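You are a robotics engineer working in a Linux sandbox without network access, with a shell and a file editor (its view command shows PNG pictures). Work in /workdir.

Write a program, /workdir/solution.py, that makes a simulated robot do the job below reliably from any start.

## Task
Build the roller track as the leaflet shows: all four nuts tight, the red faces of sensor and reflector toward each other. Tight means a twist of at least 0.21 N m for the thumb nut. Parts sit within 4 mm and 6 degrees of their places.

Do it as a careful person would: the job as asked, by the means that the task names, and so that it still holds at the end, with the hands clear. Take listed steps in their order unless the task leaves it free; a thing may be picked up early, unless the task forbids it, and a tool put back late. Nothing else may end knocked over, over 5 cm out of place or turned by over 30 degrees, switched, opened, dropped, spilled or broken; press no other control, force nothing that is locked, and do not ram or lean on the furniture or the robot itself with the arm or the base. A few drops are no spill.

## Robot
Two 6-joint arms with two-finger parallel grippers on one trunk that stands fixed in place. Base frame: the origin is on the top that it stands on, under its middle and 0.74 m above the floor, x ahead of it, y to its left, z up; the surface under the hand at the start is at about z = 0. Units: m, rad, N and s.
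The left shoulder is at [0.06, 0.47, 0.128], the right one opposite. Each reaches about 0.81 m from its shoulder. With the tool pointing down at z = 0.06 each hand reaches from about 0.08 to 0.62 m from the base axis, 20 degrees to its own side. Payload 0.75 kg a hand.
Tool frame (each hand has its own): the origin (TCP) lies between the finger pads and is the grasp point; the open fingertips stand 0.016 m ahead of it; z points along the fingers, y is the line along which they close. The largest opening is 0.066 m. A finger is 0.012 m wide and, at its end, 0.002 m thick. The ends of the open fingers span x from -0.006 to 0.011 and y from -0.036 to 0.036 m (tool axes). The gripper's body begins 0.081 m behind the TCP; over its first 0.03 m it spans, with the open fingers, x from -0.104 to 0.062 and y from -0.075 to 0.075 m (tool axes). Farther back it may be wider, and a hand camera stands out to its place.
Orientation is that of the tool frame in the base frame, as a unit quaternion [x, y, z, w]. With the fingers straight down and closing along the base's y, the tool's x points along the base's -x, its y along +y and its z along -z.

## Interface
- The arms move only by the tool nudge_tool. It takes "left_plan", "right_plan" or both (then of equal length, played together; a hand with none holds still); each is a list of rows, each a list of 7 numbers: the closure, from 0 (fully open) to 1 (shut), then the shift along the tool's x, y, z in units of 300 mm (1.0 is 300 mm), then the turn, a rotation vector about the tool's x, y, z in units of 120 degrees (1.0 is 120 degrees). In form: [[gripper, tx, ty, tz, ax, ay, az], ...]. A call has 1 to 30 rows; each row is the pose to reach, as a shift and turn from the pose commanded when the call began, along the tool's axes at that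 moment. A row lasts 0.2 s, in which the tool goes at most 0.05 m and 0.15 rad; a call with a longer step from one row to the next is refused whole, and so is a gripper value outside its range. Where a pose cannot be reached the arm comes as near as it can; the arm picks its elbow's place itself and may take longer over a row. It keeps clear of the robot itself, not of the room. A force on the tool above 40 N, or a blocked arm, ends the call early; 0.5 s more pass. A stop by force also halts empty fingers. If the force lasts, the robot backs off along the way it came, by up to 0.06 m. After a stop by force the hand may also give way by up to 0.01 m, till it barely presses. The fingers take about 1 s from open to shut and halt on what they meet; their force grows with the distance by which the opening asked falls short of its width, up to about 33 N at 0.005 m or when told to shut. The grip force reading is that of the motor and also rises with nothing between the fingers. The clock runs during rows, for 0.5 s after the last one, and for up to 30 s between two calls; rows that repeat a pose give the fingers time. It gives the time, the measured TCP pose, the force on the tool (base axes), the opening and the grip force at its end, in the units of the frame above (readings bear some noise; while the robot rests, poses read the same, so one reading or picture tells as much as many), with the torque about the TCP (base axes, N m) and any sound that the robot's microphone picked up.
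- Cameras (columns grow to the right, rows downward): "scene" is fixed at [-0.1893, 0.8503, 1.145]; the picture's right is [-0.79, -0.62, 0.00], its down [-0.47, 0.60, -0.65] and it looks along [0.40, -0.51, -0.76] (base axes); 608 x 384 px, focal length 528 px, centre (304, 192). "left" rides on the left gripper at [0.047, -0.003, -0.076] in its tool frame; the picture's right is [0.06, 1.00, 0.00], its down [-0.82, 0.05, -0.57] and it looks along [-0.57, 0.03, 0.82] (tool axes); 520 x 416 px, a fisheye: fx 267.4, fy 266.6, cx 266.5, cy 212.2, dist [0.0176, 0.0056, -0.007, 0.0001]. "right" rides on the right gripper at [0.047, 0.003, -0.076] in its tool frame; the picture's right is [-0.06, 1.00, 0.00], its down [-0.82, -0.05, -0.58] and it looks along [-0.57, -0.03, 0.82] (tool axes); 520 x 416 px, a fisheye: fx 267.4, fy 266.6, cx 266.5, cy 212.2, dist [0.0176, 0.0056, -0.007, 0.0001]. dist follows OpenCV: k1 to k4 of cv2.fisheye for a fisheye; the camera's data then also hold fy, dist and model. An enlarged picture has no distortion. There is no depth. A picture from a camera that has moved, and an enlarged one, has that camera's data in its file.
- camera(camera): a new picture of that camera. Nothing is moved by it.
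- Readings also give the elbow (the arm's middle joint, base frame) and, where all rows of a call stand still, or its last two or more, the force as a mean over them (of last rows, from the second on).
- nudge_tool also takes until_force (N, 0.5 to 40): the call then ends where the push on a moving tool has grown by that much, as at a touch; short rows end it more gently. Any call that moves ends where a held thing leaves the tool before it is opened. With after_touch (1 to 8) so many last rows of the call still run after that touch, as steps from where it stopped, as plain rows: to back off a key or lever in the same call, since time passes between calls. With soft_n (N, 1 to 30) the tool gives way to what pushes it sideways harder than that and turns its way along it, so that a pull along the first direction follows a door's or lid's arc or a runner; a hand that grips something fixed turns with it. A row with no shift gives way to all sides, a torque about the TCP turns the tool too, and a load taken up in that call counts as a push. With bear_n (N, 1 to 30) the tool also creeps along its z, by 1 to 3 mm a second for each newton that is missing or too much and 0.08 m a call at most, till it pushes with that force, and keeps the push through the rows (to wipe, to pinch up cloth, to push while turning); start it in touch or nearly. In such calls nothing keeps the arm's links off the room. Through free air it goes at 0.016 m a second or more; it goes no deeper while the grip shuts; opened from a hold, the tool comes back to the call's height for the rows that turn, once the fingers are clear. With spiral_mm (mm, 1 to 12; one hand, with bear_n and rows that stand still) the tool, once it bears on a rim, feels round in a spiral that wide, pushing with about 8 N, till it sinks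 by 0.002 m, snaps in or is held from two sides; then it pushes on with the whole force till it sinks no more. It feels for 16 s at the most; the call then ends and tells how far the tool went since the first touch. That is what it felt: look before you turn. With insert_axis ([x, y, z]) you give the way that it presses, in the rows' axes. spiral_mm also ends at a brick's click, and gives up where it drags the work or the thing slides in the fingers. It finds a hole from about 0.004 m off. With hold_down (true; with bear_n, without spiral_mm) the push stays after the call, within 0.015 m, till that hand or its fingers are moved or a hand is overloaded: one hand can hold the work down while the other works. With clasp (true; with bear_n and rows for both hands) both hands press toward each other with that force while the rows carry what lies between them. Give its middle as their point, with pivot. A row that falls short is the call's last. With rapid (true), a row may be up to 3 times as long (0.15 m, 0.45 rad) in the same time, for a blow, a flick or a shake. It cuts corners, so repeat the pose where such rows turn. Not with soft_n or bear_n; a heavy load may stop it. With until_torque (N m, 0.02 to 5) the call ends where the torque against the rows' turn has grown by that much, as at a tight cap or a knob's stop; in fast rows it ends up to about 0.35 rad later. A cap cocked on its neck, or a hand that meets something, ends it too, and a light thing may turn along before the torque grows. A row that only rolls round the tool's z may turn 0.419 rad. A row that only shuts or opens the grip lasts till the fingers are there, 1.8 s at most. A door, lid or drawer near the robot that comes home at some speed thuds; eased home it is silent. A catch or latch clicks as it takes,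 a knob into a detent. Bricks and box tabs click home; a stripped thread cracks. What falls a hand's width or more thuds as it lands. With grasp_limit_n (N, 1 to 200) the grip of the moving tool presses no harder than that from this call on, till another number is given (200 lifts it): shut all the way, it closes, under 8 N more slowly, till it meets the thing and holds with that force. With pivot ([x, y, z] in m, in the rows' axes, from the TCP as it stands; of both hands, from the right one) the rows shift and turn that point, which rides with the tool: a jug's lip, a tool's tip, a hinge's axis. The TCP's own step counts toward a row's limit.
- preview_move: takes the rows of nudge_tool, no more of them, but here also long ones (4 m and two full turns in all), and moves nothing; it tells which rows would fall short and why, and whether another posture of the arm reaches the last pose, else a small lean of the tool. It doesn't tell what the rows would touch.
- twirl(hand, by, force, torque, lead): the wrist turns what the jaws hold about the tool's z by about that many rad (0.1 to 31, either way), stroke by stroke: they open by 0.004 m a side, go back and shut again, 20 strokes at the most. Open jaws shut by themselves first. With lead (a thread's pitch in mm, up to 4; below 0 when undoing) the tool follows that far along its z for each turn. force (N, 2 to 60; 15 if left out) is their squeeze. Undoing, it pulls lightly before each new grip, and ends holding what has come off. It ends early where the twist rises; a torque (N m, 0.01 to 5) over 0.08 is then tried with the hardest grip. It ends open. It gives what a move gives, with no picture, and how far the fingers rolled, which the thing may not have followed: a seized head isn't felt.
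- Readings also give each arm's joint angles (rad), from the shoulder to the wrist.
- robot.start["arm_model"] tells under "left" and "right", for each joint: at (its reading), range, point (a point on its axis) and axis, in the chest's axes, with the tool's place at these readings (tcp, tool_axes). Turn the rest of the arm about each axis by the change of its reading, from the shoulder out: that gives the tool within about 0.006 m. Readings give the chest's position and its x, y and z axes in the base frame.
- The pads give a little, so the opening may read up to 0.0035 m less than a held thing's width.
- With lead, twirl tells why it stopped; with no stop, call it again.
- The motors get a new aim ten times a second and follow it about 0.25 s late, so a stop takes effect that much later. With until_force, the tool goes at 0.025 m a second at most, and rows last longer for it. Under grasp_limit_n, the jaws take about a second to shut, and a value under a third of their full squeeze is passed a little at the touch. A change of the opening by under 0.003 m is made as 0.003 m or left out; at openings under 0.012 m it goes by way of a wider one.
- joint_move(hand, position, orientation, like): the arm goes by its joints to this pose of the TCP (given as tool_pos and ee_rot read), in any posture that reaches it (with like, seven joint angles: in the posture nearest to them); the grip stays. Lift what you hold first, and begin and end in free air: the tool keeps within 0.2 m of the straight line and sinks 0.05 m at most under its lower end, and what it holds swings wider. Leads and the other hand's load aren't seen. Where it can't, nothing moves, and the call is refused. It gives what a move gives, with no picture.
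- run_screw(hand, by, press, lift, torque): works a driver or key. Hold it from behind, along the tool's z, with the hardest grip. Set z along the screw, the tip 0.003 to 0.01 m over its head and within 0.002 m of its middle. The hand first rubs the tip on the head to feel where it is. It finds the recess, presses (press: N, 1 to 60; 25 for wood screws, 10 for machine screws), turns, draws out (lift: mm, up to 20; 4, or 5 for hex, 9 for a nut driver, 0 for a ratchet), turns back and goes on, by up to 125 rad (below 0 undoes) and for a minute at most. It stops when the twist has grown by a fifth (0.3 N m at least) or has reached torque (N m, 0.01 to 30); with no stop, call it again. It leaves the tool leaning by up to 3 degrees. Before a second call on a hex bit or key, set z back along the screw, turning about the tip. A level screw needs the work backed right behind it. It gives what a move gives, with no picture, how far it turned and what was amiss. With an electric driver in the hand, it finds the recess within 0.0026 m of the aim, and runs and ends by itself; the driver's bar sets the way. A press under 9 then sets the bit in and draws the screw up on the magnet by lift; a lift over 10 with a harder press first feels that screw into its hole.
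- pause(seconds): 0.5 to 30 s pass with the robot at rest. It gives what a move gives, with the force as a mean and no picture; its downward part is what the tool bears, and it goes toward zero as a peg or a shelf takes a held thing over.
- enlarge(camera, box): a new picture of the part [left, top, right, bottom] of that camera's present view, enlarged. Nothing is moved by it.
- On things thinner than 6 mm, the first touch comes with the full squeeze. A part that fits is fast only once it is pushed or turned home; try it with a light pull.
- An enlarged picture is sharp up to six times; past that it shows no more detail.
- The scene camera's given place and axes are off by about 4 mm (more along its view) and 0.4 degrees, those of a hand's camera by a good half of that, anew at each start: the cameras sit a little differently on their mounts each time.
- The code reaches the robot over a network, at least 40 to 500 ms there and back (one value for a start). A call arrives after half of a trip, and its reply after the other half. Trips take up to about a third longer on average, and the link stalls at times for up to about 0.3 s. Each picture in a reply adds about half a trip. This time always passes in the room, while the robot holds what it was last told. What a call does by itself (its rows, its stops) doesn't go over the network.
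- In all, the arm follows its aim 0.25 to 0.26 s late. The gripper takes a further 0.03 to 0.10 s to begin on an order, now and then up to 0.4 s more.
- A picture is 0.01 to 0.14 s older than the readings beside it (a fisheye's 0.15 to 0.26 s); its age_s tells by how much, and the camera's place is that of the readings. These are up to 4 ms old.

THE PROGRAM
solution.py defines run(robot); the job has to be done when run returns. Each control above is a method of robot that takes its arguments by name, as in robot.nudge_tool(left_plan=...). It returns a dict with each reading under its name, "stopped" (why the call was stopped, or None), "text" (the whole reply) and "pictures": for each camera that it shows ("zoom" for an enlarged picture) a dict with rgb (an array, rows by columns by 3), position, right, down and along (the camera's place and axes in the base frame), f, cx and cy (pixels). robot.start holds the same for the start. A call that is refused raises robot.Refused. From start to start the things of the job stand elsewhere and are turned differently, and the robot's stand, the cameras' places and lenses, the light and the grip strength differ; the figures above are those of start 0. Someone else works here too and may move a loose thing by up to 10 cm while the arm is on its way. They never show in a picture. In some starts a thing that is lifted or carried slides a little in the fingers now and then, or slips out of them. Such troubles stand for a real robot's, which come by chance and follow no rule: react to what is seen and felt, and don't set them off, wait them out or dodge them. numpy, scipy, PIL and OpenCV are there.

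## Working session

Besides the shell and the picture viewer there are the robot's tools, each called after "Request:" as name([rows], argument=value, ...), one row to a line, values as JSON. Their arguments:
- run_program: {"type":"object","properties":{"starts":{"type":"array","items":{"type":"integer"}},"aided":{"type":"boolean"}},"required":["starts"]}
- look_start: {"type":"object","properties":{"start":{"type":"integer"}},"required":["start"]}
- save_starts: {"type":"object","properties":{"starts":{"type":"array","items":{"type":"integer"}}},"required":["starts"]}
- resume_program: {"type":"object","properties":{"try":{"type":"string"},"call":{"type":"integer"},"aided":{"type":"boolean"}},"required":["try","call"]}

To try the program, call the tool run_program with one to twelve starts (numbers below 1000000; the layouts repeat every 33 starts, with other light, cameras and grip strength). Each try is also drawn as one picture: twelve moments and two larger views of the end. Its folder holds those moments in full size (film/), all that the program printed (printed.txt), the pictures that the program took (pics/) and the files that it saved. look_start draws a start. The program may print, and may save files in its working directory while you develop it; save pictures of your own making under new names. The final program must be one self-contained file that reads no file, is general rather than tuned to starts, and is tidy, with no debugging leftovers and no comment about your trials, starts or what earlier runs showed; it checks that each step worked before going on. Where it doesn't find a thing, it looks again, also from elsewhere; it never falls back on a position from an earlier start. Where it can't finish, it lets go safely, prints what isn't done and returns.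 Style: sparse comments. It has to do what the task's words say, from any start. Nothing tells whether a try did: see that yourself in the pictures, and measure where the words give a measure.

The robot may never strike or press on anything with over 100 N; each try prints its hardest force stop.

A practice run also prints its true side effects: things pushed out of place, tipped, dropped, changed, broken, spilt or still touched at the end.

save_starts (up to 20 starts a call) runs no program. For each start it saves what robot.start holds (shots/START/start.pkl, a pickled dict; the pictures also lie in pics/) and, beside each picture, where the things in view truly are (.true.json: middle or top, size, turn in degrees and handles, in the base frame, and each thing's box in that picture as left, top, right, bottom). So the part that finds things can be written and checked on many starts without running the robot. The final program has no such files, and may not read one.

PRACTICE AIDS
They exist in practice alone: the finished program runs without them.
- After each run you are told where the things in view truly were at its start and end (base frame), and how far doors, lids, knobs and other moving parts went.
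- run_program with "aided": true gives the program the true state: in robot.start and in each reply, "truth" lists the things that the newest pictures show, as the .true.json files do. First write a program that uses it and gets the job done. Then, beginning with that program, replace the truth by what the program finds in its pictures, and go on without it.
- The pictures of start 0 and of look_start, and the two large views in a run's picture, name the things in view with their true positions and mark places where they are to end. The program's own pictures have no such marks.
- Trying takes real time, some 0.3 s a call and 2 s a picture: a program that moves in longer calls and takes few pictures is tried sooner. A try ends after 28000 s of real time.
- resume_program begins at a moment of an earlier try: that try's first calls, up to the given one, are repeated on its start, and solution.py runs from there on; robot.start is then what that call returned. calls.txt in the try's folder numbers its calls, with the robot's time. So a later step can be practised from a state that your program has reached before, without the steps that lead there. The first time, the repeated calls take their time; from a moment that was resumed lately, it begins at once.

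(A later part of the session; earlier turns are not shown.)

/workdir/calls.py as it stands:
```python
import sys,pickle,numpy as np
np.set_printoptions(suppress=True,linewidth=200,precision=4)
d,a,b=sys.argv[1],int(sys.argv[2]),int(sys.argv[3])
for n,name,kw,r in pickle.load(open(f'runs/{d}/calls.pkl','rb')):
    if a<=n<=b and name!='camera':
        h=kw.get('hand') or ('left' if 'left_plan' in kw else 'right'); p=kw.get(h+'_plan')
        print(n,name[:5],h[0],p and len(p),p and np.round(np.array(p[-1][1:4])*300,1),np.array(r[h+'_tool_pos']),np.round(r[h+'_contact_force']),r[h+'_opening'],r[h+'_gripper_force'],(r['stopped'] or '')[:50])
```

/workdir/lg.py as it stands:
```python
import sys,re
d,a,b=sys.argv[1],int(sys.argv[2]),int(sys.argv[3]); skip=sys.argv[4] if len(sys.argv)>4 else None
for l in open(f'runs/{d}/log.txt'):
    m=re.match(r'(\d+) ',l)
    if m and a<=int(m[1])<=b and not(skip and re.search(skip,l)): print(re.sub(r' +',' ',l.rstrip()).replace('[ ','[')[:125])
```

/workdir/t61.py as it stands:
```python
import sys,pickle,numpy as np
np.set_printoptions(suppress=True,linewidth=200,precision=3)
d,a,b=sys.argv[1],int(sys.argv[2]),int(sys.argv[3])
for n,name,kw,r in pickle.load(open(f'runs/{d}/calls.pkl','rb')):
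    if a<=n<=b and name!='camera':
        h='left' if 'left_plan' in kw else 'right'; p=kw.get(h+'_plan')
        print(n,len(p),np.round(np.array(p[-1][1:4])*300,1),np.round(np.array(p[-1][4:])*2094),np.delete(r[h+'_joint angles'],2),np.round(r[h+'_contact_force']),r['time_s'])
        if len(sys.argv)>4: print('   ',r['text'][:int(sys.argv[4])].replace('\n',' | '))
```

```bash
cd /workdir && cat src/d_parts.py src/e_find.py
```

```text
# ---------------------------------------------------------------- the parts
# A part's frame lies in the middle of its underside, x along its length; a red face looks along +y.

SIZES = {"rail": (0.28, 0.018, 0.04), "strip": (0.28, 0.018, 0.016), "roller": (0.188, 0.028, 0.028),
         "brake roller": (0.188, 0.028, 0.028), "nut": (0.032, 0.032, 0.018), "end stop": (0.1, 0.02, 0.062),
         "sensor": (0.034, 0.022, 0.075), "reflector": (0.034, 0.022, 0.075)}
SLOTS = np.arange(-2, 3) * 0.048
ROLLER_RADIUS, ROLLER_BODY, ROLLER_CAP = 0.014, 0.0765, 0.003
HOLES = {"rail": (0.125, 0.005), "strip": (0.125, 0.005), "end stop": (0.035, 0.00375), "sensor": (0.01, 0.00375), "reflector": (0.01, 0.00375)}
HOUSINGS = ("sensor", "reflector")
TIP = np.array([0.004, 0.0, 0.016])
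# A part stands upright, or lies toppled on its broad or its narrow side; what was its top then points along +y.
LIES = (np.eye(4), rot_x(-PI / 2), rot_x(-PI / 2) @ rot_z(PI / 2))


def lies(kind):
    return range(3 if kind in HOUSINGS else 2 if kind in HOLES else 1)


class Part:
    def __init__(self, kind, T, lie=0):
        self.kind, self.T, self.lie = kind, T, lie
        self.size = np.abs(LIES[lie][:3, :3] @ SIZES[kind])
        self.low, self.high = self.size * [-0.5, -0.5, 0], self.size * [0.5, 0.5, 1]
        self.upright = shift(z=self.size[2] / 2) @ LIES[lie] @ shift(z=-SIZES[kind][2] / 2)
        self.round = "roller" in kind
        self.fitted = self.refound = False
        self.faced = kind == "strip" if lie else kind not in HOUSINGS
        self.belief = 1.0
        self.tried = []
        self.points = np.concatenate([lattice(low, high, 0.014) for _, low, high in self.boxes()])

    @property
    def middle(self):
        return apply(self.T, self.size * [0, 0, 0.5])

    def boxes(self, T=None):
        T = self.T if T is None else T
        if self.round:
            return [(T, np.array([-ROLLER_BODY, -0.014, 0]), np.array([ROLLER_BODY, 0.014, 0.024])),
                    (T, np.array([-0.094, -0.004, 0.01]), np.array([0.094, 0.004, 0.018]))]
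        return [(T, self.low, self.high)]

    def overlaps(self, other):
        return distances(apply(self.T, self.points), other.boxes()).min() < -0.004 or norm(self.middle - other.middle) < 0.015

    def evidence(self, fit):
        """How well a fit bears the part out, from 0 to 1. A bright roller shows most clearly at its two caps."""
        if self.kind != "roller":
            return fit.score
        caps = [fit.agree[np.abs(fit.points[:, 0] - s * (ROLLER_BODY - ROLLER_CAP)) < 1e-5] for s in (1, -1)]
        caps = [cap.sum() / (len(cap) + 2) for cap in caps if len(cap) > 3] or [fit.score / 2]
        return 0.3 * fit.score + 0.45 * min(caps) + 0.25 * max(caps)

    def edges(self, eye):
        edges = Edges()
        if self.round:
            roller_edges(edges, eye, "orange" if self.kind == "brake roller" else "dark")
        elif self.kind == "nut":
            nut_edges(edges, eye)
        elif self.kind == "rail" and not self.lie:
            rail_edges(edges, eye)
        elif self.kind in ("rail", "strip"):
            edges.box(eye, self.low, self.high, "yellow" if self.kind == "strip" else "any")
        else:
            near = norm(eye - self.size * [0, 0, 0.5]) < 0.2
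            paint = {"end stop": "red", "sensor": "any" if near else "blue", "reflector": "any"}[self.kind]
            edges.box(eye, self.low + [0.0003, 0.0003, 0], self.high - 0.0003, paint, step=0.003, rounding=0.0018)
            for a, b, outward in facing_sides(eye, self.high - 0.0008):
                edges.line(a, b, outward - UP, "any" if near else "light")
            if near and self.kind in HOUSINGS and not self.lie:
                housing_edges(edges, eye, self.kind, self.faced)
        if self.lie:
            toppled_edges(edges, eye, self)
        elif self.kind in ("rail", "strip"):
            for x in (-0.125, 0.125):
                edges.hole(np.array([x, 0, self.size[2]]), 0.005)
        return edges


def toppled_edges(edges, eye, part):
    """What tells the top of a toppled part from its underside: holes, slots and the seam."""
    x, y, z = part.high
    apart, radius = HOLES[part.kind]
    for side in (-1, 1) if part.kind in ("rail", "strip") else (-1,):
        for s in (-1, 1):
            centre = apply(part.upright, [s * apart, 0, 0]) * [1, -side, 1]
            if unit(eye - centre)[1] * side > 0.3:
                edges.hole(centre, radius, axis=[0, 1, 0])
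    if part.kind in HOUSINGS:
        edges.line((0.002 - x, 0.018 - y, z - 0.0003), (x - 0.002, 0.018 - y, z - 0.0003), (0, 1, 0), "seam", step=0.002)
    for slot in SLOTS if part.kind == "rail" else ():
        corners = np.array([(0.0045, y - 0.002, z), (0.0045, y - 0.014, z), (-0.0045, y - 0.014, z), (-0.0045, y - 0.002, z)]) + [slot, 0, 0]
        for a, b in zip(corners, corners[1:]):
            edges.line(a, b, np.cross(b - a, UP), "any", step=0.002)


def facing_sides(eye, corner):
    """The level edges round a box at the height of its corner that face the eye, with their outward directions."""
    corners = np.array([(-1, -1, 1), (1, -1, 1), (1, 1, 1), (-1, 1, 1)]) * corner
    sides = [(a, b, np.cross(unit(b - a), UP)) for a, b in zip(corners, np.roll(corners, -1, 0))]
    return [(a, b, outward) for a, b, outward in sides if unit(eye - a) @ outward > 0.1]


def housing_edges(edges, eye, kind, faced):
    """The seam above the foot of a sensor or reflector, and its red marks."""
    for a, b, _ in facing_sides(eye, np.array([0.0167, 0.0107, 0.018])):
        edges.line(0.9 * a + 0.1 * b, 0.1 * a + 0.9 * b, -UP, "seam", step=0.002)
    if faced and kind == "sensor" and eye[2] > 0.09:
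        edges.polygon([(-0.0035, 0.0035), (0.0035, 0.0035), (0.0035, 0.0105), (-0.0035, 0.0105)], 0.0757, "warm", step=0.0015)
    if faced and kind == "reflector" and eye[1] > 0.025:
        corners = np.array([(-0.014, 0.012, 0.0325), (0.014, 0.012, 0.0325), (0.014, 0.012, 0.0725), (-0.014, 0.012, 0.0725)])
        for a, b in zip(corners, np.roll(corners, -1, 0)):
            edges.line(a, b, np.cross(b - a, [0, -1, 0]), "warm", step=0.003)


def roller_edges(edges, eye, paint):
    centre, x = np.array([0, 0, ROLLER_RADIUS]), np.array([1.0, 0, 0])
    body = ROLLER_BODY - ROLLER_CAP
    edges.rod(eye, centre - body * x, centre + body * x, ROLLER_RADIUS, "any" if paint == "dark" and norm(eye) < 0.2 else paint,
              step=0.012 if paint == "dark" and norm(eye) > 0.2 else 0.005)
    facing = np.arctan2(eye[2] - centre[2], eye[1]) + np.linspace(-0.6, 0.6, 9)
    outward = np.c_[0 * facing, np.cos(facing), np.sin(facing)]
    for s in (1, -1):
        edges.add(centre + ROLLER_RADIUS * outward + s * body * x, np.cross(x, outward), s * x, "light" if paint == "dark" else paint)
        hidden_length = max(0.0, 0.011 * (ROLLER_BODY - s * eye[0]) / norm(eye[1:] - centre[1:]))
        if hidden_length < 0.011:
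            shine = centre + 0.003 * outward[4]
            edges.rod(eye, shine + s * (ROLLER_BODY + hidden_length + 0.002) * x, shine + s * 0.0925 * x, 0.0016, "light", step=0.0025)
            edges.add(centre + s * 0.0937 * x + 0.0034 * outward[3:6], np.cross(x, outward[3:6]), s * x, "light")


def nut_edges(edges, eye):
    a = np.arange(48) * PI / 24
    outline = (0.0146 + 0.0014 * np.cos(6 * a))[:, None] * np.c_[np.cos(a), np.sin(a), 0 * a]
    along = unit(np.roll(outline, -1, 0) - np.roll(outline, 1, 0))
    outward = np.cross(along, UP)
    sight = unit(eye - outline)
    near, radial = (sight * outward).sum(1) > 0, (sight * unit(outline)).sum(1) > 0
    outline[:, 2] = np.where(near, 0.0005, 0.0168)
    clear = near == radial
    edges.add(outline[clear], along[clear], outward[clear], "dark")
    edges.hole(np.array([0, 0, 0.018]), 0.004, 12)


def rail_edges(edges, eye):
    cuts = np.r_[-0.1398, np.add.outer(SLOTS, [-0.0067, 0.0067]).ravel(), 0.1398].reshape(-1, 2)
    for a, b in cuts:
        step = 0.002 if norm(eye - [(a + b) / 2, 0, 0.04]) < 0.09 else 0.004
        edges.polygon([(a, -0.0088), (b, -0.0088), (b, 0.0088), (a, 0.0088)], 0.04, "any", step=step)
    for x in SLOTS[norm(np.c_[SLOTS, 0 * SLOTS, 0 * SLOTS + 0.04] - eye) < 0.16]:
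        slope = (eye[0] - x) / (eye[2] - 0.04)
        for s in (1, -1):
            if s * slope < 0.5:
                edges.line((x + 0.0045 * s, -0.008, 0.038), (x + 0.0045 * s, 0.008, 0.038), (s, 0, 0), "any", step=0.003)
            if abs(slope) < 0.45 and abs(eye[1]) < 0.03:
                ends = np.clip(np.array([-0.004, 0.004]) - 0.012 * slope, -0.004, 0.004) + x
                edges.line((ends[0], 0.0088 * s, 0.026), (ends[1], 0.0088 * s, 0.026), (0, s, 0), "any", step=0.0012)
    if abs(eye[1]) > 0.015:
        s = np.sign(eye[1])
        edges.line((-0.14, 0.009 * s, 0), (0.14, 0.009 * s, 0), (0, s, -1), "any", step=0.008)


# ------------------------------------------------------------ finding parts

# The patches by which a part is spotted from above: colour class, level, half length and half width.
LOOKS = {"strip": [("yellow", 0.016, 0.14, 0.009)], "rail": [("white", 0.04, 0.14, 0.009)],
         "brake roller": [("orange", 0.02, 0.073, 0.014)], "end stop": [("red", 0.062, 0.05, 0.01)],
         "sensor": [("blue", 0.075, 0.017, 0.011)], "reflector": [("white", 0.075, 0.017, 0.011), ("grey", 0.035, 0.017, 0.011)],
         "nut": [("black", 0.014, 0.013, 0.013)],
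         "roller": [("steel", 0.037, 0.073, 0.007), ("steel", 0.027, 0.073, 0.007), ("grey", 0.02, 0.075, 0.012)]}
COUNTS = {"strip": 2, "rail": 2, "brake roller": 1, "end stop": 1, "sensor": 1, "reflector": 1, "nut": 4, "roller": 4}
SURE, LIKELY, DOUBTFUL = 0.55, 0.45, 0.25


def looks(kind, lie):
    if not lie:
        return LOOKS[kind]
    x, y, z = Part(kind, np.eye(4), lie).high
    return [(paint, z, x, y) for paint in {"rail": ("white", "grey"), "reflector": ("white", "grey", "red")}.get(kind, LOOKS[kind][0][:1])]


def patch(length, width, gap=0.003, rim=0.006):
    a, b = length + gap, width + gap
    return [(-length, length, -0.8 * width, 0.8 * width, 1.0), (-length, length, b, b + rim, -0.3), (-length, length, -b - rim, -b, -0.3),
            (a, a + rim, -width, width, -0.25), (-a - rim, -a, -width, width, -0.25)]


def best_views(views, part, count):
    """The views that show a part best: near, whole and from above."""
    points = apply(part.T, part.points)

    def merit(view):
        ray = view.T[:3, 3] - part.middle
        return view.sees(view.project(points)).mean() ** 2 * ramp(ray[2] / norm(ray), 0.2, 0.8) / (norm(ray) + 0.1)
    merits = [merit(view) for view in views]
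    return [views[i] for i in np.argsort(merits)[::-1][:count] if merits[i] > 0.25 * max(merits) > 0]


def showing(view, T, points, boxes):
    """How well the points would show in a view like this one if it were taken with the tool at T, from 0 to 1."""
    eye = apply(T @ inv(view.tool), view.T[:3, 3])
    ray = eye - points
    seen = view.sees(view.project(apply(view.tool @ inv(T), points))) & ~hidden(eye, points, boxes)
    return seen * ramp(ray[:, 2] / norm(ray), 0.4, 0.85) * ramp(norm(ray), 0.55, 0.18)


def resting(part, distance, angle):
    """The covariance of a part that lies on something, its place known to about distance and angle."""
    if part.round:
        return spread(distance, distance, 0.0015, 1e-4, 0.02, angle)
    return spread(distance, distance, 0.0015 if part.size[0] > 0.2 else 0.0005, 0.002, 0.002, angle)


def face(part, views):
    """Turns a part's frame so that its red face, or the top of a toppled part, looks along +y. False if the views don't tell."""
    evidence = (toppled_evidence if part.lie else red_evidence)(part, views)
    note("face", part.kind, part.lie, round(evidence, 2))
    if evidence < 0:
        part.T = part.T @ rot_z(PI)
    return abs(evidence) > 0.15


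def toppled_evidence(part, views):
    merits = [Fit([view], part.edges, T, resting(part, 0.001, 0.01) + wobble(view, T), (4, 2.5)).merit
              for view in best_views(views, part, 3) for T in (part.T, part.T @ rot_z(PI))]
    return (sum(merits[::2]) - sum(merits[1::2])) / 30


def red_evidence(part, views):
    x, z = np.meshgrid(np.linspace(-0.01, 0.01, 4), np.linspace(0.02, 0.068, 9))
    evidence = 0.0
    for s in (1, -1):
        side = apply(part.T, np.c_[x.ravel(), np.full(x.size, 0.011 * s), z.ravel()])
        for view in views:
            uv = view.project(side)
            facing = unit(view.T[:3, 3] - part.middle) @ part.T[:3, 1] * s
            weight = ramp(facing, 0.15, 0.5) * view.sees(uv).mean() ** 2 * ramp(norm(view.T[:3, 3] - part.middle), 0.7, 0.3)
            evidence += s * weight * (ramp(colour("red", view.colours(uv)).mean(), 0.0, 0.12) - 0.25)
    return evidence


def distinct(found, others, belief):
    """Those of the parts found that are believed in and overlap no better one, best first."""
    chosen = []
    for part in sorted(found, key=lambda p: -p.belief):
        if part.belief > belief and not any(part.overlaps(other) for other in chosen + others):
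            chosen.append(part)
    return chosen


# ----------------------------------------------------------------- the cell

LEAFLET_WIDTH, LEAFLET_DEPTH, LEAFLET_LEAN = 0.42, 0.2, np.radians(20)
CRADLE, NOTCH = np.array([0.115, 0.095]), 0.0205


def distances(points, boxes):
    """The signed distance of each point from each box (pose, low corner, high corner)."""
    T, low, high = (np.array([box[i] for box in boxes]) for i in range(3))
    local = (points[None] - T[:, None, :3, 3]) @ T[:, :3, :3]
    d = np.maximum(low[:, None] - local, local - high[:, None])
    return norm(np.maximum(d, 0)) + np.minimum(d.max(-1), 0)


def post(T, x, y, radius, top):
    return T @ shift(x, y), np.array([-radius, -radius, 0]), np.array([radius, radius, top])


class Cell:
    """What stands on and around the bench."""

    def __init__(self, plate):
        self.plate = plate
        self.grid = Grid((0.0, plate[1, 3] - 0.8), (0.85, plate[1, 3] + 0.8), 0.003)
        self.floor = np.zeros(self.grid.xy.shape[:2], np.float32)
        self.parts = []
        self.leaflet = self.cradle = None
        self.room = np.ones(self.floor.shape, np.float32)
        self.side, self.wall = plate[1, 3] - 0.62, plate[0, 3] + 0.35

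    def find_furniture(self, views):
        grid, (x, y) = self.grid, self.grid.xy.transpose(2, 0, 1)
        self.floor = ramp(grid.share(views, 0.0, "bench")[0], 0.08, 0.35).astype(np.float32)
        flat = np.maximum(self.floor, self.footprint(self.furniture(), 0.004))
        half = LEAFLET_WIDTH / 2
        foot = [(0.003, 0.03, -half, half, -1.0), (0.03, 0.1, -half, half, -0.5), (-0.015, -0.003, -half, half, 0.6),
                (0.0, 0.06, half + 0.003, half + 0.03, 0.2), (0.0, 0.06, -half - 0.03, -half - 0.003, 0.2)]
        yaws = np.radians(np.arange(-12, 12.1, 1.5))
        behind = (np.abs(x - self.plate[0, 3] - 0.2) < 0.1) & (np.abs(y - self.plate[1, 3]) < 0.35)
        for _, *place in grid.peaks([grid.match(flat, foot, a) * behind for a in yaws], yaws, 1, 0.4, (1, 1)):
            self.leaflet = planar(place[0], place[1], 0, place[2])
        a, b = CRADLE
        frame = [(-a, a, -b, b, -1.0), (-a, a, b, b + 0.015, 0.3), (-a, a, -b - 0.015, -b, 0.3), (a, a + 0.015, -b, b, 0.2), (-a - 0.015, -a, -b, b, 0.2)]
        black = grid.share(views, 0.006, "black")[0]
        yaws = -PI / 2 + np.radians(np.arange(-24, 24.1, 2))
        scores = [grid.match(self.floor, frame, t) * ramp(grid.match(black, frame[:1], t), -0.05, -0.25) for t in yaws]
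        for _, *place in grid.peaks(scores, yaws, 1, 0.5, (1, 1)):
            self.cradle = planar(place[0], place[1], 0, place[2])
        self.side = y[0][(self.floor > 0.6).sum(0) > 25].min()
        self.wall = x[:, 0][(self.floor > 0.6).sum(1) > 25].max()

    def footprint(self, boxes, margin):
        """The cells within margin of the boxes, seen from above."""
        mask = np.zeros(self.floor.shape, np.uint8)
        for T, low, high in boxes:
            corners = apply(T, list(itertools.product(*zip(low - margin, high + margin))))
            cv2.fillConvexPoly(mask, cv2.convexHull(np.round((corners[:, :2] - self.grid.low) / self.grid.cell).astype(np.int32)[:, ::-1].copy()), 1)
        return mask > 0

    def leaflet_boxes(self):
        if self.leaflet is None:
            return []
        half = LEAFLET_WIDTH / 2 + 0.005
        return [(self.leaflet @ rot_y(LEAFLET_LEAN), np.array([-0.003, -half, 0]), np.array([LEAFLET_DEPTH, half, 0.3])),
                (self.leaflet, np.array([-0.003, -half, 0]), np.array([LEAFLET_DEPTH, half, 0.004]))]

    def cradle_boxes(self, rib=0.027):
        if self.cradle is None:
            return []
        a, b = CRADLE
        ribs = [(self.cradle @ shift(y=s * (b - 0.006)), np.array([-a, -0.006, 0]), np.array([a, 0.006, rib])) for s in (1, -1)]
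        return [(self.cradle, np.array([-a, -b, 0]), np.array([a, b, 0.006]))] + ribs

    def furniture(self):
        return [(self.plate, PLATE_LOW, PLATE_HIGH)] + self.leaflet_boxes() + self.cradle_boxes()

    def find_clutter(self):
        """Large things that are no part of the job, such as bins, and all that lies off the bench."""
        known = self.footprint(self.furniture() + [box for part in self.parts for box in part.boxes()], 0.014)
        self.floor = np.maximum(self.floor, known & ~self.footprint(self.leaflet_boxes(), 0.014))
        unknown = cv2.morphologyEx(np.uint8((self.floor < 0.5) & ~known), cv2.MORPH_CLOSE, np.ones((4, 4), np.uint8))
        clutter = cv2.morphologyEx(unknown, cv2.MORPH_OPEN, np.ones((21, 21), np.uint8))
        outside, inside = (cv2.distanceTransform(mask, cv2.DIST_L2, 5) for mask in (1 - clutter, clutter))
        self.room = (outside - inside) * self.grid.cell

    def lay(self, part, T):
        """The pose in which a part lies at the place and yaw of T; a roller may lie across an edge."""
        T = planar(T[0, 3], T[1, 3], 0, yaw_of(T))
        s = np.linspace(-0.093, 0.093, 32)
        points = apply(T, np.c_[s * part.round, 0 * s, 0 * s + 0.001])
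        supports = [(self.plate, PLATE_LOW, PLATE_HIGH)] + self.cradle_boxes(NOTCH)
        ground = ((distances(points, supports) < 0) * np.array([[high[2]] for _, _, high in supports])).max(0)
        if not part.round:
            return T @ shift(z=ground[0])
        need = ground + np.where(np.abs(s) < ROLLER_BODY, ROLLER_RADIUS, 0.0035)
        slopes = np.linspace(-0.25, 0.25, 101)
        heights = (need - np.outer(slopes, s)).max(1)
        best = np.argmin(heights + 1e-4 * np.abs(slopes))
        return T @ shift(z=heights[best]) @ rot_y(-np.arctan(slopes[best])) @ shift(z=-ROLLER_RADIUS)

    def boxes(self, without=None):
        return [box for part in self.parts if part is not without for box in part.boxes()]

    def detect(self, kind, lie, views, count, mask):
        """Candidates within the mask for count parts of a kind: patches of the right colour, fitted with the part's edges."""
        found = []
        for paint, level, length, width in looks(kind, lie):
            if len(distinct(found, self.parts, SURE)) >= count:
                break
            yaws = [0.0] if kind == "nut" else np.arange(0, PI, min(0.2, 0.007 / max(length, width)))
            share = self.grid.share(views, level, paint)[0]
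            scores = [self.grid.match(share, patch(length, width), yaw) * mask for yaw in yaws]
            for score, x, y, yaw in self.grid.peaks(scores, yaws, count + 7, 0.15, (1.2 * length, max(0.018, width))):
                part = Part(kind, planar(x, y, 0, yaw), lie)
                sure = distinct(found, self.parts, SURE)
                starts = [part.T] + [part.T @ rot_z(PI)] * (lie > 0)
                if part.round:
                    starts += [part.T @ shift(d) for d in (-0.014, -0.007, 0.007, 0.014)]
                elif length < 0.02:
                    starts += [part.T @ rot_z(a) for a in (-0.35, 0.35)]
                starts = [self.lay(part, T) for T in starts]
                part.T = starts[0]
                near = best_views(views, part, 4)
                if near and len(sure) < count and not any(part.overlaps(other) for other in sure):
                    prior = resting(part, 0.004, min(0.2, 0.004 / max(length, width)))
                    fit = max((Fit(near, part.edges, T, prior, (7, 4, 2.5), self.boxes()) for T in starts), key=part.evidence)
                    part.T, part.belief = fit.T, score ** 0.3 * part.evidence(fit) ** 0.7
                    found.append(part)
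        return found

    def open_ground(self):
        """Where a loose part may lie, from 0 to 1."""
        taken = self.footprint(self.boxes(), 0.003)
        flat = np.maximum(self.floor, self.footprint(self.furniture(), 0.0) | taken)
        within = np.minimum(*[norm(self.grid.xy - shoulder(side)[:2]) for side in (1, -1)]) < 0.8
        return (within & ~(taken | self.footprint(self.leaflet_boxes(), 0.0))) * ramp(cv2.blur(flat, (33, 33)), 0.1, 0.55)

    def missing(self, kind):
        return COUNTS[kind] - sum(part.kind == kind for part in self.parts)

    def before(self, seat, seats):
        """The cell as it will be when the seat's turn has come."""
        cell = copy.copy(self)
        cell.parts = self.parts + [Part(other.kind, self.plate @ other.T) for other in seats[:seats.index(seat)] if not other.part]
        return cell


def in_fingers(part, held, view, last):
    """Fits a part that the tool took at the pose held. Gives the fit and whether the part has slid since."""
    tips = held @ shift(*TIP)
    A = np.zeros((6, 6))
    A[:3, :3] = A[3:, 3:] = tips[:3, :3]
    A[:3, 3:] = np.cross(np.eye(3), tips[:3, 3]) @ tips[:3, :3]
    A[3] *= not part.round
    guess = view.tool @ inv(held)
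    firm, loose = (A @ spread(*s) @ A.T + spread(*[1e-5] * 6)
                   for s in ((0.0009, 0.0006, 0.0009, 0.012, 0.03, 0.012), (0.01, 0.0007, 0.015, 0.02, 0.2, 0.06)))
    rng = np.random.default_rng(0)

    def search(covariance, best, count, reaches):
        for _ in range(count):
            start = best.T @ exp6(rng.multivariate_normal(np.zeros(6), covariance[1]))
            best = max(best, Fit([view], part.edges, guess, covariance[0], reaches, start=start), key=lambda fit: fit.merit)
        return best
    steady = max((Fit([view], part.edges, guess, firm, reaches, start=T) for T in (guess, view.tool @ inv(last))
                  for reaches in ((10, 6, 4, 2.5), (4, 2.5))), key=lambda fit: fit.merit)
    steady = search((firm, firm * 0.5), steady, 6, (4, 2.5))
    slid = Fit([view], part.edges, guess, loose, (14, 9, 6, 4, 2.5), start=view.tool @ inv(last))
    if max(steady.score, slid.score) < 0.6:
        slid = search((loose, loose * 0.5), slid, 40, (14, 9, 6, 4, 2.5))
    slid = search((loose, firm), slid, 6, (4, 2.5))
    return (slid, True) if slid.merit > steady.merit + 0.08 * steady.seen + 2 else (steady, False)
```

```bash
cd /workdir && python lg.py 031_start7 30 2000 | head -150
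```

```text
55 candidates strip 0:0.88(0.378,0.141) 0:0.87(0.352,0.224)
55 found strip 0 [0.378 0.141 0.008] 0.88
55 found strip 0 [0.352 0.224 0.01 ] 0.87
55 candidates rail 0:0.75(0.273,0.085) 0:0.69(0.346,0.015)
55 found rail 0 [0.273 0.085 0.02 ] 0.75
55 found rail 0 [0.346 0.015 0.019] 0.69
55 candidates brake roller 0:0.82(0.330,-0.460)
55 found brake roller 0 [0.33 -0.46 0.025] 0.82
55 candidates end stop 0:0.85(0.124,0.260)
55 found end stop 0 [0.124 0.26 0.031] 0.85
55 candidates sensor 0:0.71(0.475,-0.126)
55 face sensor 0 -1.64
55 found sensor 0 [0.475 -0.126 0.038] 0.71
55 candidates reflector 0:0.59(0.637,0.083)
55 face reflector 0 -0.54
55 found reflector 0 [0.637 0.083 0.038] 0.59
55 candidates nut 0:0.95(0.471,-0.527) 0:0.94(0.483,-0.634) 0:0.93(0.504,-0.703) 0:0.90(0.130,-0.295)
55 found nut 0 [0.471 -0.527 0.009] 0.95
55 found nut 0 [0.483 -0.634 0.009] 0.94
55 found nut 0 [0.504 -0.703 0.009] 0.93
55 found nut 0 [0.13 -0.295 0.009] 0.9
55 candidates roller 0:0.77(0.324,-0.555) 0:0.76(0.327,-0.507) 0:0.69(0.287,-0.184) 0:0.53(0.615,-0.623) 0:0.39(0.619,0.636) 
55 found roller 0 [0.324 -0.555 0.024] 0.77
55 found roller 0 [0.327 -0.507 0.024] 0.76
55 found roller 0 [0.287 -0.184 0.025] 0.69
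59 candidates roller 0:0.71(0.615,-0.623) 0:0.23(0.611,-0.622) 0:0.14(0.605,-0.624)
59 found roller 0 [0.615 -0.623 0.014] 0.71
59 #### topple sensor x
61 refine sensor 79 0.94 0.94 [-0.6 0.6 0.2 0. 0.1 -3.4]
63 refine sensor 103 0.85 0.85 [0.1 -0.2 0.5 -0.2 0.6 -8.8]
66 grip [-0.5 -0.3 1.5 -0.6 -0.2 4.2] [-0.4 -0.7 2.4 1.8 0.3 4.1] 0.022
69 in hand sensor 68 0.78 SLID [-0.6 -1.1 3.5 -48.6 3.5 11.6]
77 candidates sensor 1:0.89(0.133,-0.203) 2:0.49(0.127,-0.202) 2:0.43(0.136,-0.202) 0:0.34(0.124,-0.196) 2:0.24(0.154,-0.181)
81 candidates sensor 1:0.85(0.133,-0.203) 0:0.34(0.133,-0.230) 2:0.33(0.138,-0.203) 2:0.31(0.123,-0.202) 0:0.30(0.115,-0.217)
81 face sensor 1 0.76
81 found sensor 1 [0.133 -0.203 0.011] 0.85
81 == stand up right sensor 1 [0. 0.016 0.021] [0.004 0. 0.078] [0.16 -0.02]
83 refine sensor 99 0.9 0.9 [0.1 0.8 0.5 -0.1 0. -1.8]
85 refine sensor 99 0.92 0.92 [0. 0.6 0.3 0.2 0.1 1.3]
88 grip [0.2 0.1 0.4 3.5 1.9 -4.4] [0.5 0.3 1.3 4.9 3.8 -4.8] 0.0331
91 in hand sensor 82 0.96 [0.1 0.5 0.8 7.1 0.8 -2.2]
94 in hand sensor 82 0.99 [0.1 0.9 0.5 13.3 0.4 -2.6]
96 offered 56 0.93 [-0.7 0.9 0.7 6.9 -5.2 -6.5]
98 offered 54 0.88 [0.1 -0.4 1.9 -5.5 -5.6 0.9]
104 in hand sensor 74 0.55 [0.4 1.3 -0.5 3.8 -2. -5. ]
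107 in hand sensor 73 0.89 [1.3 -0.3 -0.3 -4.3 5.9 0.7]
109 in hand sensor 73 0.85 [1.5 -0.2 -0.5 -4.9 6.6 0.3]
116 refine sensor 74 0.98 0.98 [2.3 0.7 0.1 1.9 -0.1 1.8]
116 stands True
116 #### topple end stop x
118 refine end stop 72 1.0 1.0 [-1.1 0.6 0.4 0. -0.3 -3.3]
120 refine end stop 72 1.0 1.0 [-0.3 -0.1 0.4 0. 0.2 1.5]
123 grip [0.5 0.8 0.7 0.1 -0.9 -7.2] [0.7 0.8 1. 2.3 0.9 -1.5] 0.0194
126 in hand end stop 52 0.77 [-0.4 0.1 0.5 -1.4 5.9 -1.8]
135 candidates end stop 1:0.99(0.162,0.237) 0:0.40(0.152,0.260) 0:0.34(0.176,0.239) 0:0.09(0.184,0.220) 0:0.09(0.120,0.233) 0
139 candidates end stop 1:0.99(0.163,0.236) 0:0.13(0.164,0.233) 0:0.09(0.156,0.249) 0:0.09(0.181,0.222)
139 face end stop 1 -0.0
139 found end stop 1 [0.163 0.236 0.011] 0.99
141 refine end stop 134 0.87 0.87 [-0.8 0.9 0.3 -1.8 0.2 1.4]
141 face end stop 1 0.08
144 refine end stop 154 0.93 0.93 [1.2 -2.4 -0. 0.7 0.1 -3.6]
144 face end stop 1 0.14
147 refine end stop 134 0.89 0.89 [-1.6 2.2 -0. -1.2 0.2 4.4]
147 face end stop 1 0.08
147 == stand up left end stop 1 [-0.022 0. 0.021] [0.03 0. 0.043] [0.11 -0.11]
149 refine end stop 125 0.92 0.92 [0.5 -1.1 0.4 -0.1 0. -2.8]
151 refine end stop 125 0.99 0.99 [-0.2 0.3 -0.4 0.1 1.2 -0.6]
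154 grip [0.6 -0.4 0.3 3.4 2.2 3.3] [0.3 -0.2 0.4 2.7 0.7 4.3] 0.0616
157 in hand end stop 109 0.87 [0.1 -0.1 0.1 1.1 2.6 9.2]
159 in hand end stop 110 0.85 [-0.2 -0.6 0.8 -0. 2.2 5.9]
162 offered 96 0.99 [-0.1 2.4 3. 12.5 -8.8 2. ]
164 offered 56 1.0 [-0.4 0.1 1. -0.7 -1.9 -0.1]
171 in hand end stop 40 0.96 [-0.2 -0.3 -1.4 8.2 -26.7 -5.4]
174 in hand end stop 39 0.86 [0.2 0.7 -0.7 -8.8 -8.1 -7.8]
176 in hand end stop 38 0.96 [-0.4 0.7 -1.1 -8.4 -18.9 -7.9]
183 refine end stop 134 0.95 0.95 [0.7 0.5 -0.2 1.2 -0. -1.8]
183 stands True
183 #### topple strip x
185 refine strip 166 0.99 0.99 [-0.2 -0.2 0.1 -0. -0.3 0.2]
188 refine strip 115 0.99 0.99 [0.6 0.3 -0.4 0. -0.6 0.2]
188 joint [-0.5 -0.1 0.3 0. -0.2 0.8] 0.5
191 grip [0.7 -1.2 -2.3 8. -4.6 3.6] [2. 0.2 1.3 -2.5 4.6 3.5] 0.0173
194 in hand strip 100 0.93 [0.4 -0.2 1.4 1. -30.7 1.3]
202 candidates strip 0:0.97(0.615,0.288) 1:0.92(0.614,0.288)
206 candidates strip 0:0.96(0.615,0.289) 1:0.92(0.613,0.288)
206 found strip 0 [0.615 0.289 0.008] 0.96
206 #### topple reflector y
208 refine reflector 40 0.81 0.81 [0.9 1.9 0.1 0.1 -0.1 -33.4]
210 refine reflector 77 0.66 0.66 [-1.3 -0. 0. 0.1 -0. 14.5]
213 grip [-0.2 1.5 0.8 -1.8 4.3 0. ] [0.2 3.1 1.7 -8.9 -2.2 -3.9] 0.0209
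216 in hand reflector 65 0.77 SLID [0.2 -0.4 1.8 0.9 -39.6 2.9]
224 candidates reflector 2:0.90(0.163,0.204) 1:0.72(0.222,0.073) 1:0.70(0.222,0.073) 1:0.61(0.251,0.005) 0:0.59(0.147,0.215) 
228 candidates reflector 2:0.75(0.164,0.205) 0:0.36(0.146,0.215) 0:0.31(0.182,0.194) 0:0.27(0.187,0.201) 0:0.26(0.167,0.213) 
228 face reflector 2 0.16
228 found reflector 2 [0.164 0.205 0.017] 0.75
228 == stand up left reflector 2 [-0. -0.016 0.021] [0.004 0. 0.068] [0.11 0.02]
230 refine reflector 89 0.87 0.87 [0.1 -0.1 0.2 0.2 0. 0.4]
232 refine reflector 89 0.67 0.67 [-0.1 -0.8 -0. -0.3 0.2 6.2]
235 grip [0.3 0.3 0.3 -3.8 3. 2.9] [0.8 0.8 1.2 -2.1 1.3 -0.9] 0.0216
238 in hand reflector 84 0.51 SLID [0.4 3.4 0.1 17.2 1.3 -14.9]
240 in hand reflector 77 0.67 [0.5 -1.6 0.4 18.4 2.3 8.4]
242 offered 87 0.84 [-1.7 1.8 2. -2.7 19.1 -10. ]
244 offered 87 0.92 [-0.1 -0. 0.5 -2.9 -0.8 -2.5]
250 in hand reflector 70 0.9 [-1.9 -0.2 0.2 -1. 16.1 0.2]
252 in hand reflector 67 0.68 [0.5 0.4 0.7 -5.1 7.1 -0.4]
254 in hand reflector 66 0.64 [0.2 0.5 0.7 -0.6 6.7 -0.5]
261 refine reflector 95 0.62 0.62 [0.4 0.7 0. 0. 0.2 -6.8]
261 stands True
261 #### topple rail x
263 refine rail 168 0.84 0.84 [-0.5 -0.3 0.3 -0. -0.5 -1.7]
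266 refine rail 153 0.82 0.82 [0.4 0.1 0.1 0.1 -0.6 0.9]
266 joint [-0. -0. -0.1 0.1 -0.6 -0.3] 0.4
269 grip [-0.5 0.5 -1.1 -2.8 1.2 -2. ] [-0.4 0.7 -0.8 -2.7 1.1 -1.9] 0.0176
272 in hand rail 157 0.74 [0.6 -0.1 -0.1 0.9 -6.5 -3.9]
273 ! nudge_tool stopped in row 25 (left hand): the arm was blocked; the commanded pose is now the measured one
273 b.travel(arm,shift(z=.09)@T@grip.T)
277 in hand rail 143 0.82 SLID [-0.2 -0.3 -1.7 3.6 313.7 -5.1]
279 in hand rail 144 0.75 [0.1 0.1 -0.6 -2. -4.5 0.9]
283 #### topple sensor y
286 refine sensor 79 0.54 0.54 [-0. -0.5 0.1 -0. 0.1 -6.7]
288 refine sensor 87 0.89 0.89 [-0.4 -0.3 -0.1 -0.5 0.9 9.7]
291 grip [0.7 0.3 -1.2 -0.3 2. -2.2] [0.4 0.3 -0.4 -0.5 2.2 -2.2] 0.0212
294 in hand sensor 62 0.9 [-1.1 -0.2 0.3 -6.9 8.5 0.4]
302 candidates sensor 2:0.49(0.179,0.207) 1:0.33(0.182,0.206) 0:0.24(0.202,0.218) 0:0.21(0.176,0.220) 1:0.17(0.163,0.184) 2:0
306 candidates sensor 2:0.70(0.180,0.208) 0:0.50(0.162,0.211) 0:0.43(0.191,0.209) 1:0.31(0.180,0.207) 0:0.21(0.210,0.199) 2:0
306 face sensor 0 0.12
306 found sensor 0 [0.162 0.211 0.038] 0.5
309 refine sensor 82 0.11 0.11 [0.6 0.2 0. 0. -0. -8.6]
312 refine sensor 82 0.18 0.18 [1.4 0.3 0. 0. -0.1 -12.9]
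315 refine sensor 82 0.11 0.11 [0.5 0.1 -0. 0. -0.1 -8.9]
315 #### topple reflector x
317 refine reflector 79 0.8 0.8 [-1.5 -1. 0. -0.7 -0.1 14.2]
319 refine reflector 87 0.7 0.7 [-0.8 -0.4 0.2 0.3 0.2 -5.3]
322 grip [-0.6 0.9 0.4 -2. -0.7 -0.5] [-0.5 1. 0.7 -1.8 -0.5 -0.5] 0.0209
325 in hand reflector 61 0.58 [0.6 0. 0.9 -2.8 -16.3 -1.2]
333 candidates reflector 1:0.79(0.222,0.293) 0:0.48(0.264,0.546) 0:0.48(0.196,0.287) 0:0.45(0.035,-0.016) 2:0.40(0.022,0.020)
337 candidates reflector 1:0.74(0.222,0.293) 2:0.30(0.220,0.289) 2:0.30(0.220,0.289) 0:0.30(0.244,0.294) 0:0.27(0.194,0.287) 
337 face reflector 1 -0.14
337 found reflector 1 [0.222 0.293 0.011] 0.74
339 refine reflector 99 0.79 0.79 [-0.3 -0.9 0.4 -0.5 0. 0.5]
339 face reflector 1 -0.35
339 == stand up left reflector 1 [-0. -0.016 0.021] [0.004 0. 0.056] [0.16 -0.02]
341 refine reflector 99 0.71 0.71 [-0.4 0.5 0.2 0.3 0. -3.6]
343 refine reflector 99 0.5 0.5 [0.2 -1.2 -0.3 -0.3 -0. 3.3]
346 grip [-0.1 -0.8 0.3 -1.9 -0.1 3.4] [-0.5 -0.4 0.8 -0.4 -1.9 7.5] 0.0331
349 in hand reflector 99 0.53 [-0. 1.6 1.1 4.5 0.2 5.3]
351 in hand reflector 80 0.81 [0.5 0.3 1.5 30.7 0.8 3.3]
354 offered 66 0.68 [-1.2 1.2 0.4 -2.7 -5.1 -7.2]
356 offered 65 0.7 [-0.9 -0.2 3.1 -22. -1.2 12.2]
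362 in hand reflector 64 0.86 [-0.1 2. -0.3 -2.4 0.4 -9.4]
```

```bash
cd /workdir && python lg.py 031_start6 59 2000 'in hand|refine|grip' | head -90; python t61.py 031_start7 271 275; python calls.py 031_start7 272 274 | cut -c1-400
```

```text
59 candidates roller 0:0.70(0.595,-0.373) 0:0.32(0.593,-0.380) 0:0.15(0.538,-0.328)
59 found roller 0 [0.595 -0.373 0.013] 0.7
59 #### topple sensor x
78 candidates sensor 1:0.90(0.133,0.173) 2:0.32(0.126,0.176) 0:0.29(0.145,0.189) 2:0.25(0.140,0.178) 0:0.22(0.116,0.199) 2:0.
82 candidates sensor 1:0.89(0.133,0.173) 0:0.55(0.132,0.177) 2:0.44(0.129,0.175) 2:0.29(0.153,0.197) 2:0.25(0.144,0.172) 2:0.
82 face sensor 1 0.79
82 found sensor 1 [0.133 0.173 0.011] 0.89
82 == stand up left sensor 1 [-0. -0.016 0.021] [0.004 0. 0.056] [0.18 -0. ]
97 offered 69 0.8 [-1.1 0.8 3. 10.1 7.8 -0. ]
99 offered 69 0.88 [-0.9 0.3 1.2 1.9 2.4 0.6]
117 stands True
117 #### topple end stop x
137 candidates end stop 0:0.84(0.164,0.229) 1:0.19(0.175,0.231) 1:0.17(0.213,0.225) 1:0.12(0.135,0.242) 1:0.11(0.471,0.538) 1
142 candidates end stop 0:0.91(0.164,0.230) 1:0.09(0.168,0.224) 1:0.08(0.205,0.211) 1:0.07(0.126,0.262) 1:0.04(0.152,0.288)
142 found end stop 0 [0.164 0.23 0.03 ] 0.91
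142 #### topple strip x
147 joint [-0.7 -0.1 0.3 0. -0.7 0.5] 0.6
161 candidates strip 1:0.82(0.585,0.341) 0:0.56(0.586,0.342)
165 candidates strip 1:0.91(0.583,0.347) 0:0.73(0.584,0.346)
165 found strip 1 [0.583 0.347 0.01 ] 0.91
165 == stand up left strip 1 [0.03 0. 0.021] [-0.028 0. 0.021] [0.11 -0. ]
169 joint [-0.1 -0. -0.1 -0.1 0. -0.5] 0.7
180 offered 101 0.93 [-0.5 -2. -0.4 3.1 5.6 -1.4]
182 offered 98 0.94 [0. -0.1 -1.2 -0.2 7.5 2.2]
201 stands True
201 #### topple reflector y
219 candidates reflector 2:0.73(0.264,0.323) 2:0.73(0.264,0.323) 1:0.58(0.318,0.133) 0:0.52(0.264,0.343) 0:0.50(0.445,0.458) 
223 candidates reflector 2:0.54(0.261,0.323) 2:0.54(0.261,0.323) 1:0.43(0.262,0.316) 1:0.43(0.262,0.316) 0:0.37(0.264,0.341) 
227 candidates reflector 0:0.26(0.444,0.494) 2:0.23(0.441,0.477) 1:0.22(0.426,0.479) 2:0.21(0.400,0.475) 0:0.18(0.438,0.450) 
231 candidates reflector 2:0.34(0.434,0.692) 0:0.33(0.438,0.729) 2:0.31(0.437,0.720) 0:0.29(0.441,0.708) 2:0.23(0.439,0.639) 
235 candidates reflector 2:0.66(0.265,0.323) 2:0.66(0.265,0.323) 0:0.50(0.443,0.459) 2:0.49(0.439,0.457) 0:0.47(0.254,0.638) 
239 candidates reflector 0:0.30(0.259,0.620) 2:0.25(0.255,0.635) 2:0.24(0.255,0.662) 0:0.22(0.252,0.676) 2:0.21(0.248,0.680) 
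243 candidates reflector 0:0.25(0.254,0.628) 2:0.24(0.284,0.616) 2:0.22(0.257,0.627) 1:0.21(0.260,0.629) 0:0.20(0.247,0.528) 
259 candidates reflector 2:0.65(0.265,0.323) 2:0.65(0.265,0.323) 2:0.53(0.255,0.648) 0:0.47(0.254,0.638) 0:0.40(0.256,0.461) 
263 candidates reflector 0:0.41(0.260,0.451) 0:0.35(0.252,0.470) 2:0.32(0.281,0.471) 2:0.31(0.268,0.449) 1:0.30(0.285,0.473) 
280 candidates reflector 2:0.65(0.265,0.323) 2:0.65(0.265,0.323) 0:0.45(0.435,0.455) 0:0.42(0.447,-0.188) 1:0.40(0.382,-0.319
284 candidates reflector 2:0.25(0.459,-0.197) 0:0.23(0.440,-0.231) 1:0.20(0.454,-0.227) 0:0.20(0.435,-0.183) 2:0.19(0.449,-0.
284 #### topple rail x
290 joint [0. -0.2 0. 0.5 -0.1 2.1] 0.1
304 candidates rail 0:0.80(0.350,0.372) 1:0.32(0.446,0.643) 1:0.26(0.375,0.189) 1:0.25(0.375,0.189) 1:0.24(0.525,-0.019) 1:0.
308 candidates rail 0:0.70(0.350,0.373) 1:0.21(0.264,0.351) 1:0.20(0.207,0.399) 1:0.20(0.269,0.351) 1:0.18(0.338,0.374) 1:0.1
308 found rail 0 [0.35 0.373 0.021] 0.7
308 candidates reflector 0:0.58(0.250,0.457) 0:0.54(0.268,0.312) 2:0.49(0.261,0.313) 2:0.45(0.263,0.318) 0:0.42(0.265,0.333) 
312 candidates reflector 0:0.34(0.255,0.454) 2:0.30(0.252,0.489) 2:0.27(0.281,0.449) 2:0.27(0.284,0.460) 0:0.25(0.251,0.499) 
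316 candidates reflector 2:0.59(0.264,0.313) 2:0.52(0.264,0.307) 2:0.38(0.265,0.354) 1:0.37(0.269,0.317) 1:0.37(0.269,0.317) 
316 face reflector 2 -0.05
316 found reflector 2 [0.264 0.307 0.017] 0.52
318 face reflector 2 0.09
321 face reflector 2 0.0
324 face reflector 2 0.05
324 == stand up left reflector 2 [0. 0.014 0.02 ] [0.001 0.002 0.078] [0.18 -0.09]
339 offered 79 0.68 [0.7 -0.8 1.1 4.1 4.1 3. ]
341 offered 80 0.44 [-0.5 -0. 1. 3.7 6.6 -0.5]
358 stands True
358 #### topple sensor y
379 candidates sensor 2:0.77(0.191,0.072) 1:0.44(0.194,0.072) 0:0.19(0.184,0.052) 0:0.18(0.178,0.091) 0:0.17(0.162,0.053) 0:0
383 candidates sensor 2:0.83(0.191,0.072) 1:0.30(0.192,0.072) 0:0.26(0.206,0.066) 0:0.20(0.168,0.090) 0:0.19(0.189,0.069) 0:0
383 face sensor 2 -0.34
383 found sensor 2 [0.191 0.072 0.017] 0.83
383 == stand up left sensor 2 [-0. -0.016 0.021] [0.004 0. 0.068] [0.18 -0. ]
397 offered 87 0.77 [-0. -0.2 1.9 0.6 -13.2 -9.4]
399 offered 87 0.8 [-0.2 -0. 1. -0.2 -6.1 0.8]
416 stands True
416 #### topple reflector x
418 solution.py", line 2204, in run
422 candidates reflector 2:0.80(0.141,0.298) 2:0.78(0.390,0.214) 1:0.78(0.399,0.226) 0:0.77(0.175,-0.087) 2:0.74(0.161,0.276)
427 candidates reflector 0:0.33(0.339,0.224) 0:0.24(0.363,0.221) 0:0.15(0.411,0.215) 2:0.14(0.457,0.188) 2:0.12(0.462,0.187) 
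432 candidates reflector 0:0.67(0.175,-0.087) 1:0.34(0.164,-0.082) 1:0.33(0.164,-0.082) 2:0.29(0.170,-0.080) 2:0.24(0.153,-0.
432 face reflector 0 -0.22
432 found reflector 0 [0.175 -0.087 0.038] 0.67
271 6 [ -3.7   0.2 -76.3] [  9. -16. -11.] [ 1.068  0.311  1.457 -0.035  1.386  1.171] [  1.  -2. -10.] 598.1
273 26 [-370.8  506.9   33.5] [-488. -528. 1583.] [-0.145  0.374  1.58   0.422  0.63  -2.014] [ 4.  1. -5.] 605.1
274 4 [ -3.8  18.4 -23.4] [-16.   3.   3.] [-0.141  0.353  1.55   0.389  0.688 -1.974] [  1.   1. -12.] 606.6
275 4 [ -2.6   7.1 -13.9] [14. -0. -1.] [-0.141  0.335  1.517  0.368  0.749 -1.946] [  3.  -1. -13.] 608.1
273 nudge l 26 [-370.8  506.9   33.5] [0.6142 0.502  0.1144] [ 4.  1. -5.] 0.0176 24.6 stopped in row 25 (left hand): the arm was blocked
274 nudge l 4 [ -3.8  18.4 -23.4] [0.6118 0.5001 0.13  ] [  1.   1. -12.] 0.0176 25.8 
```

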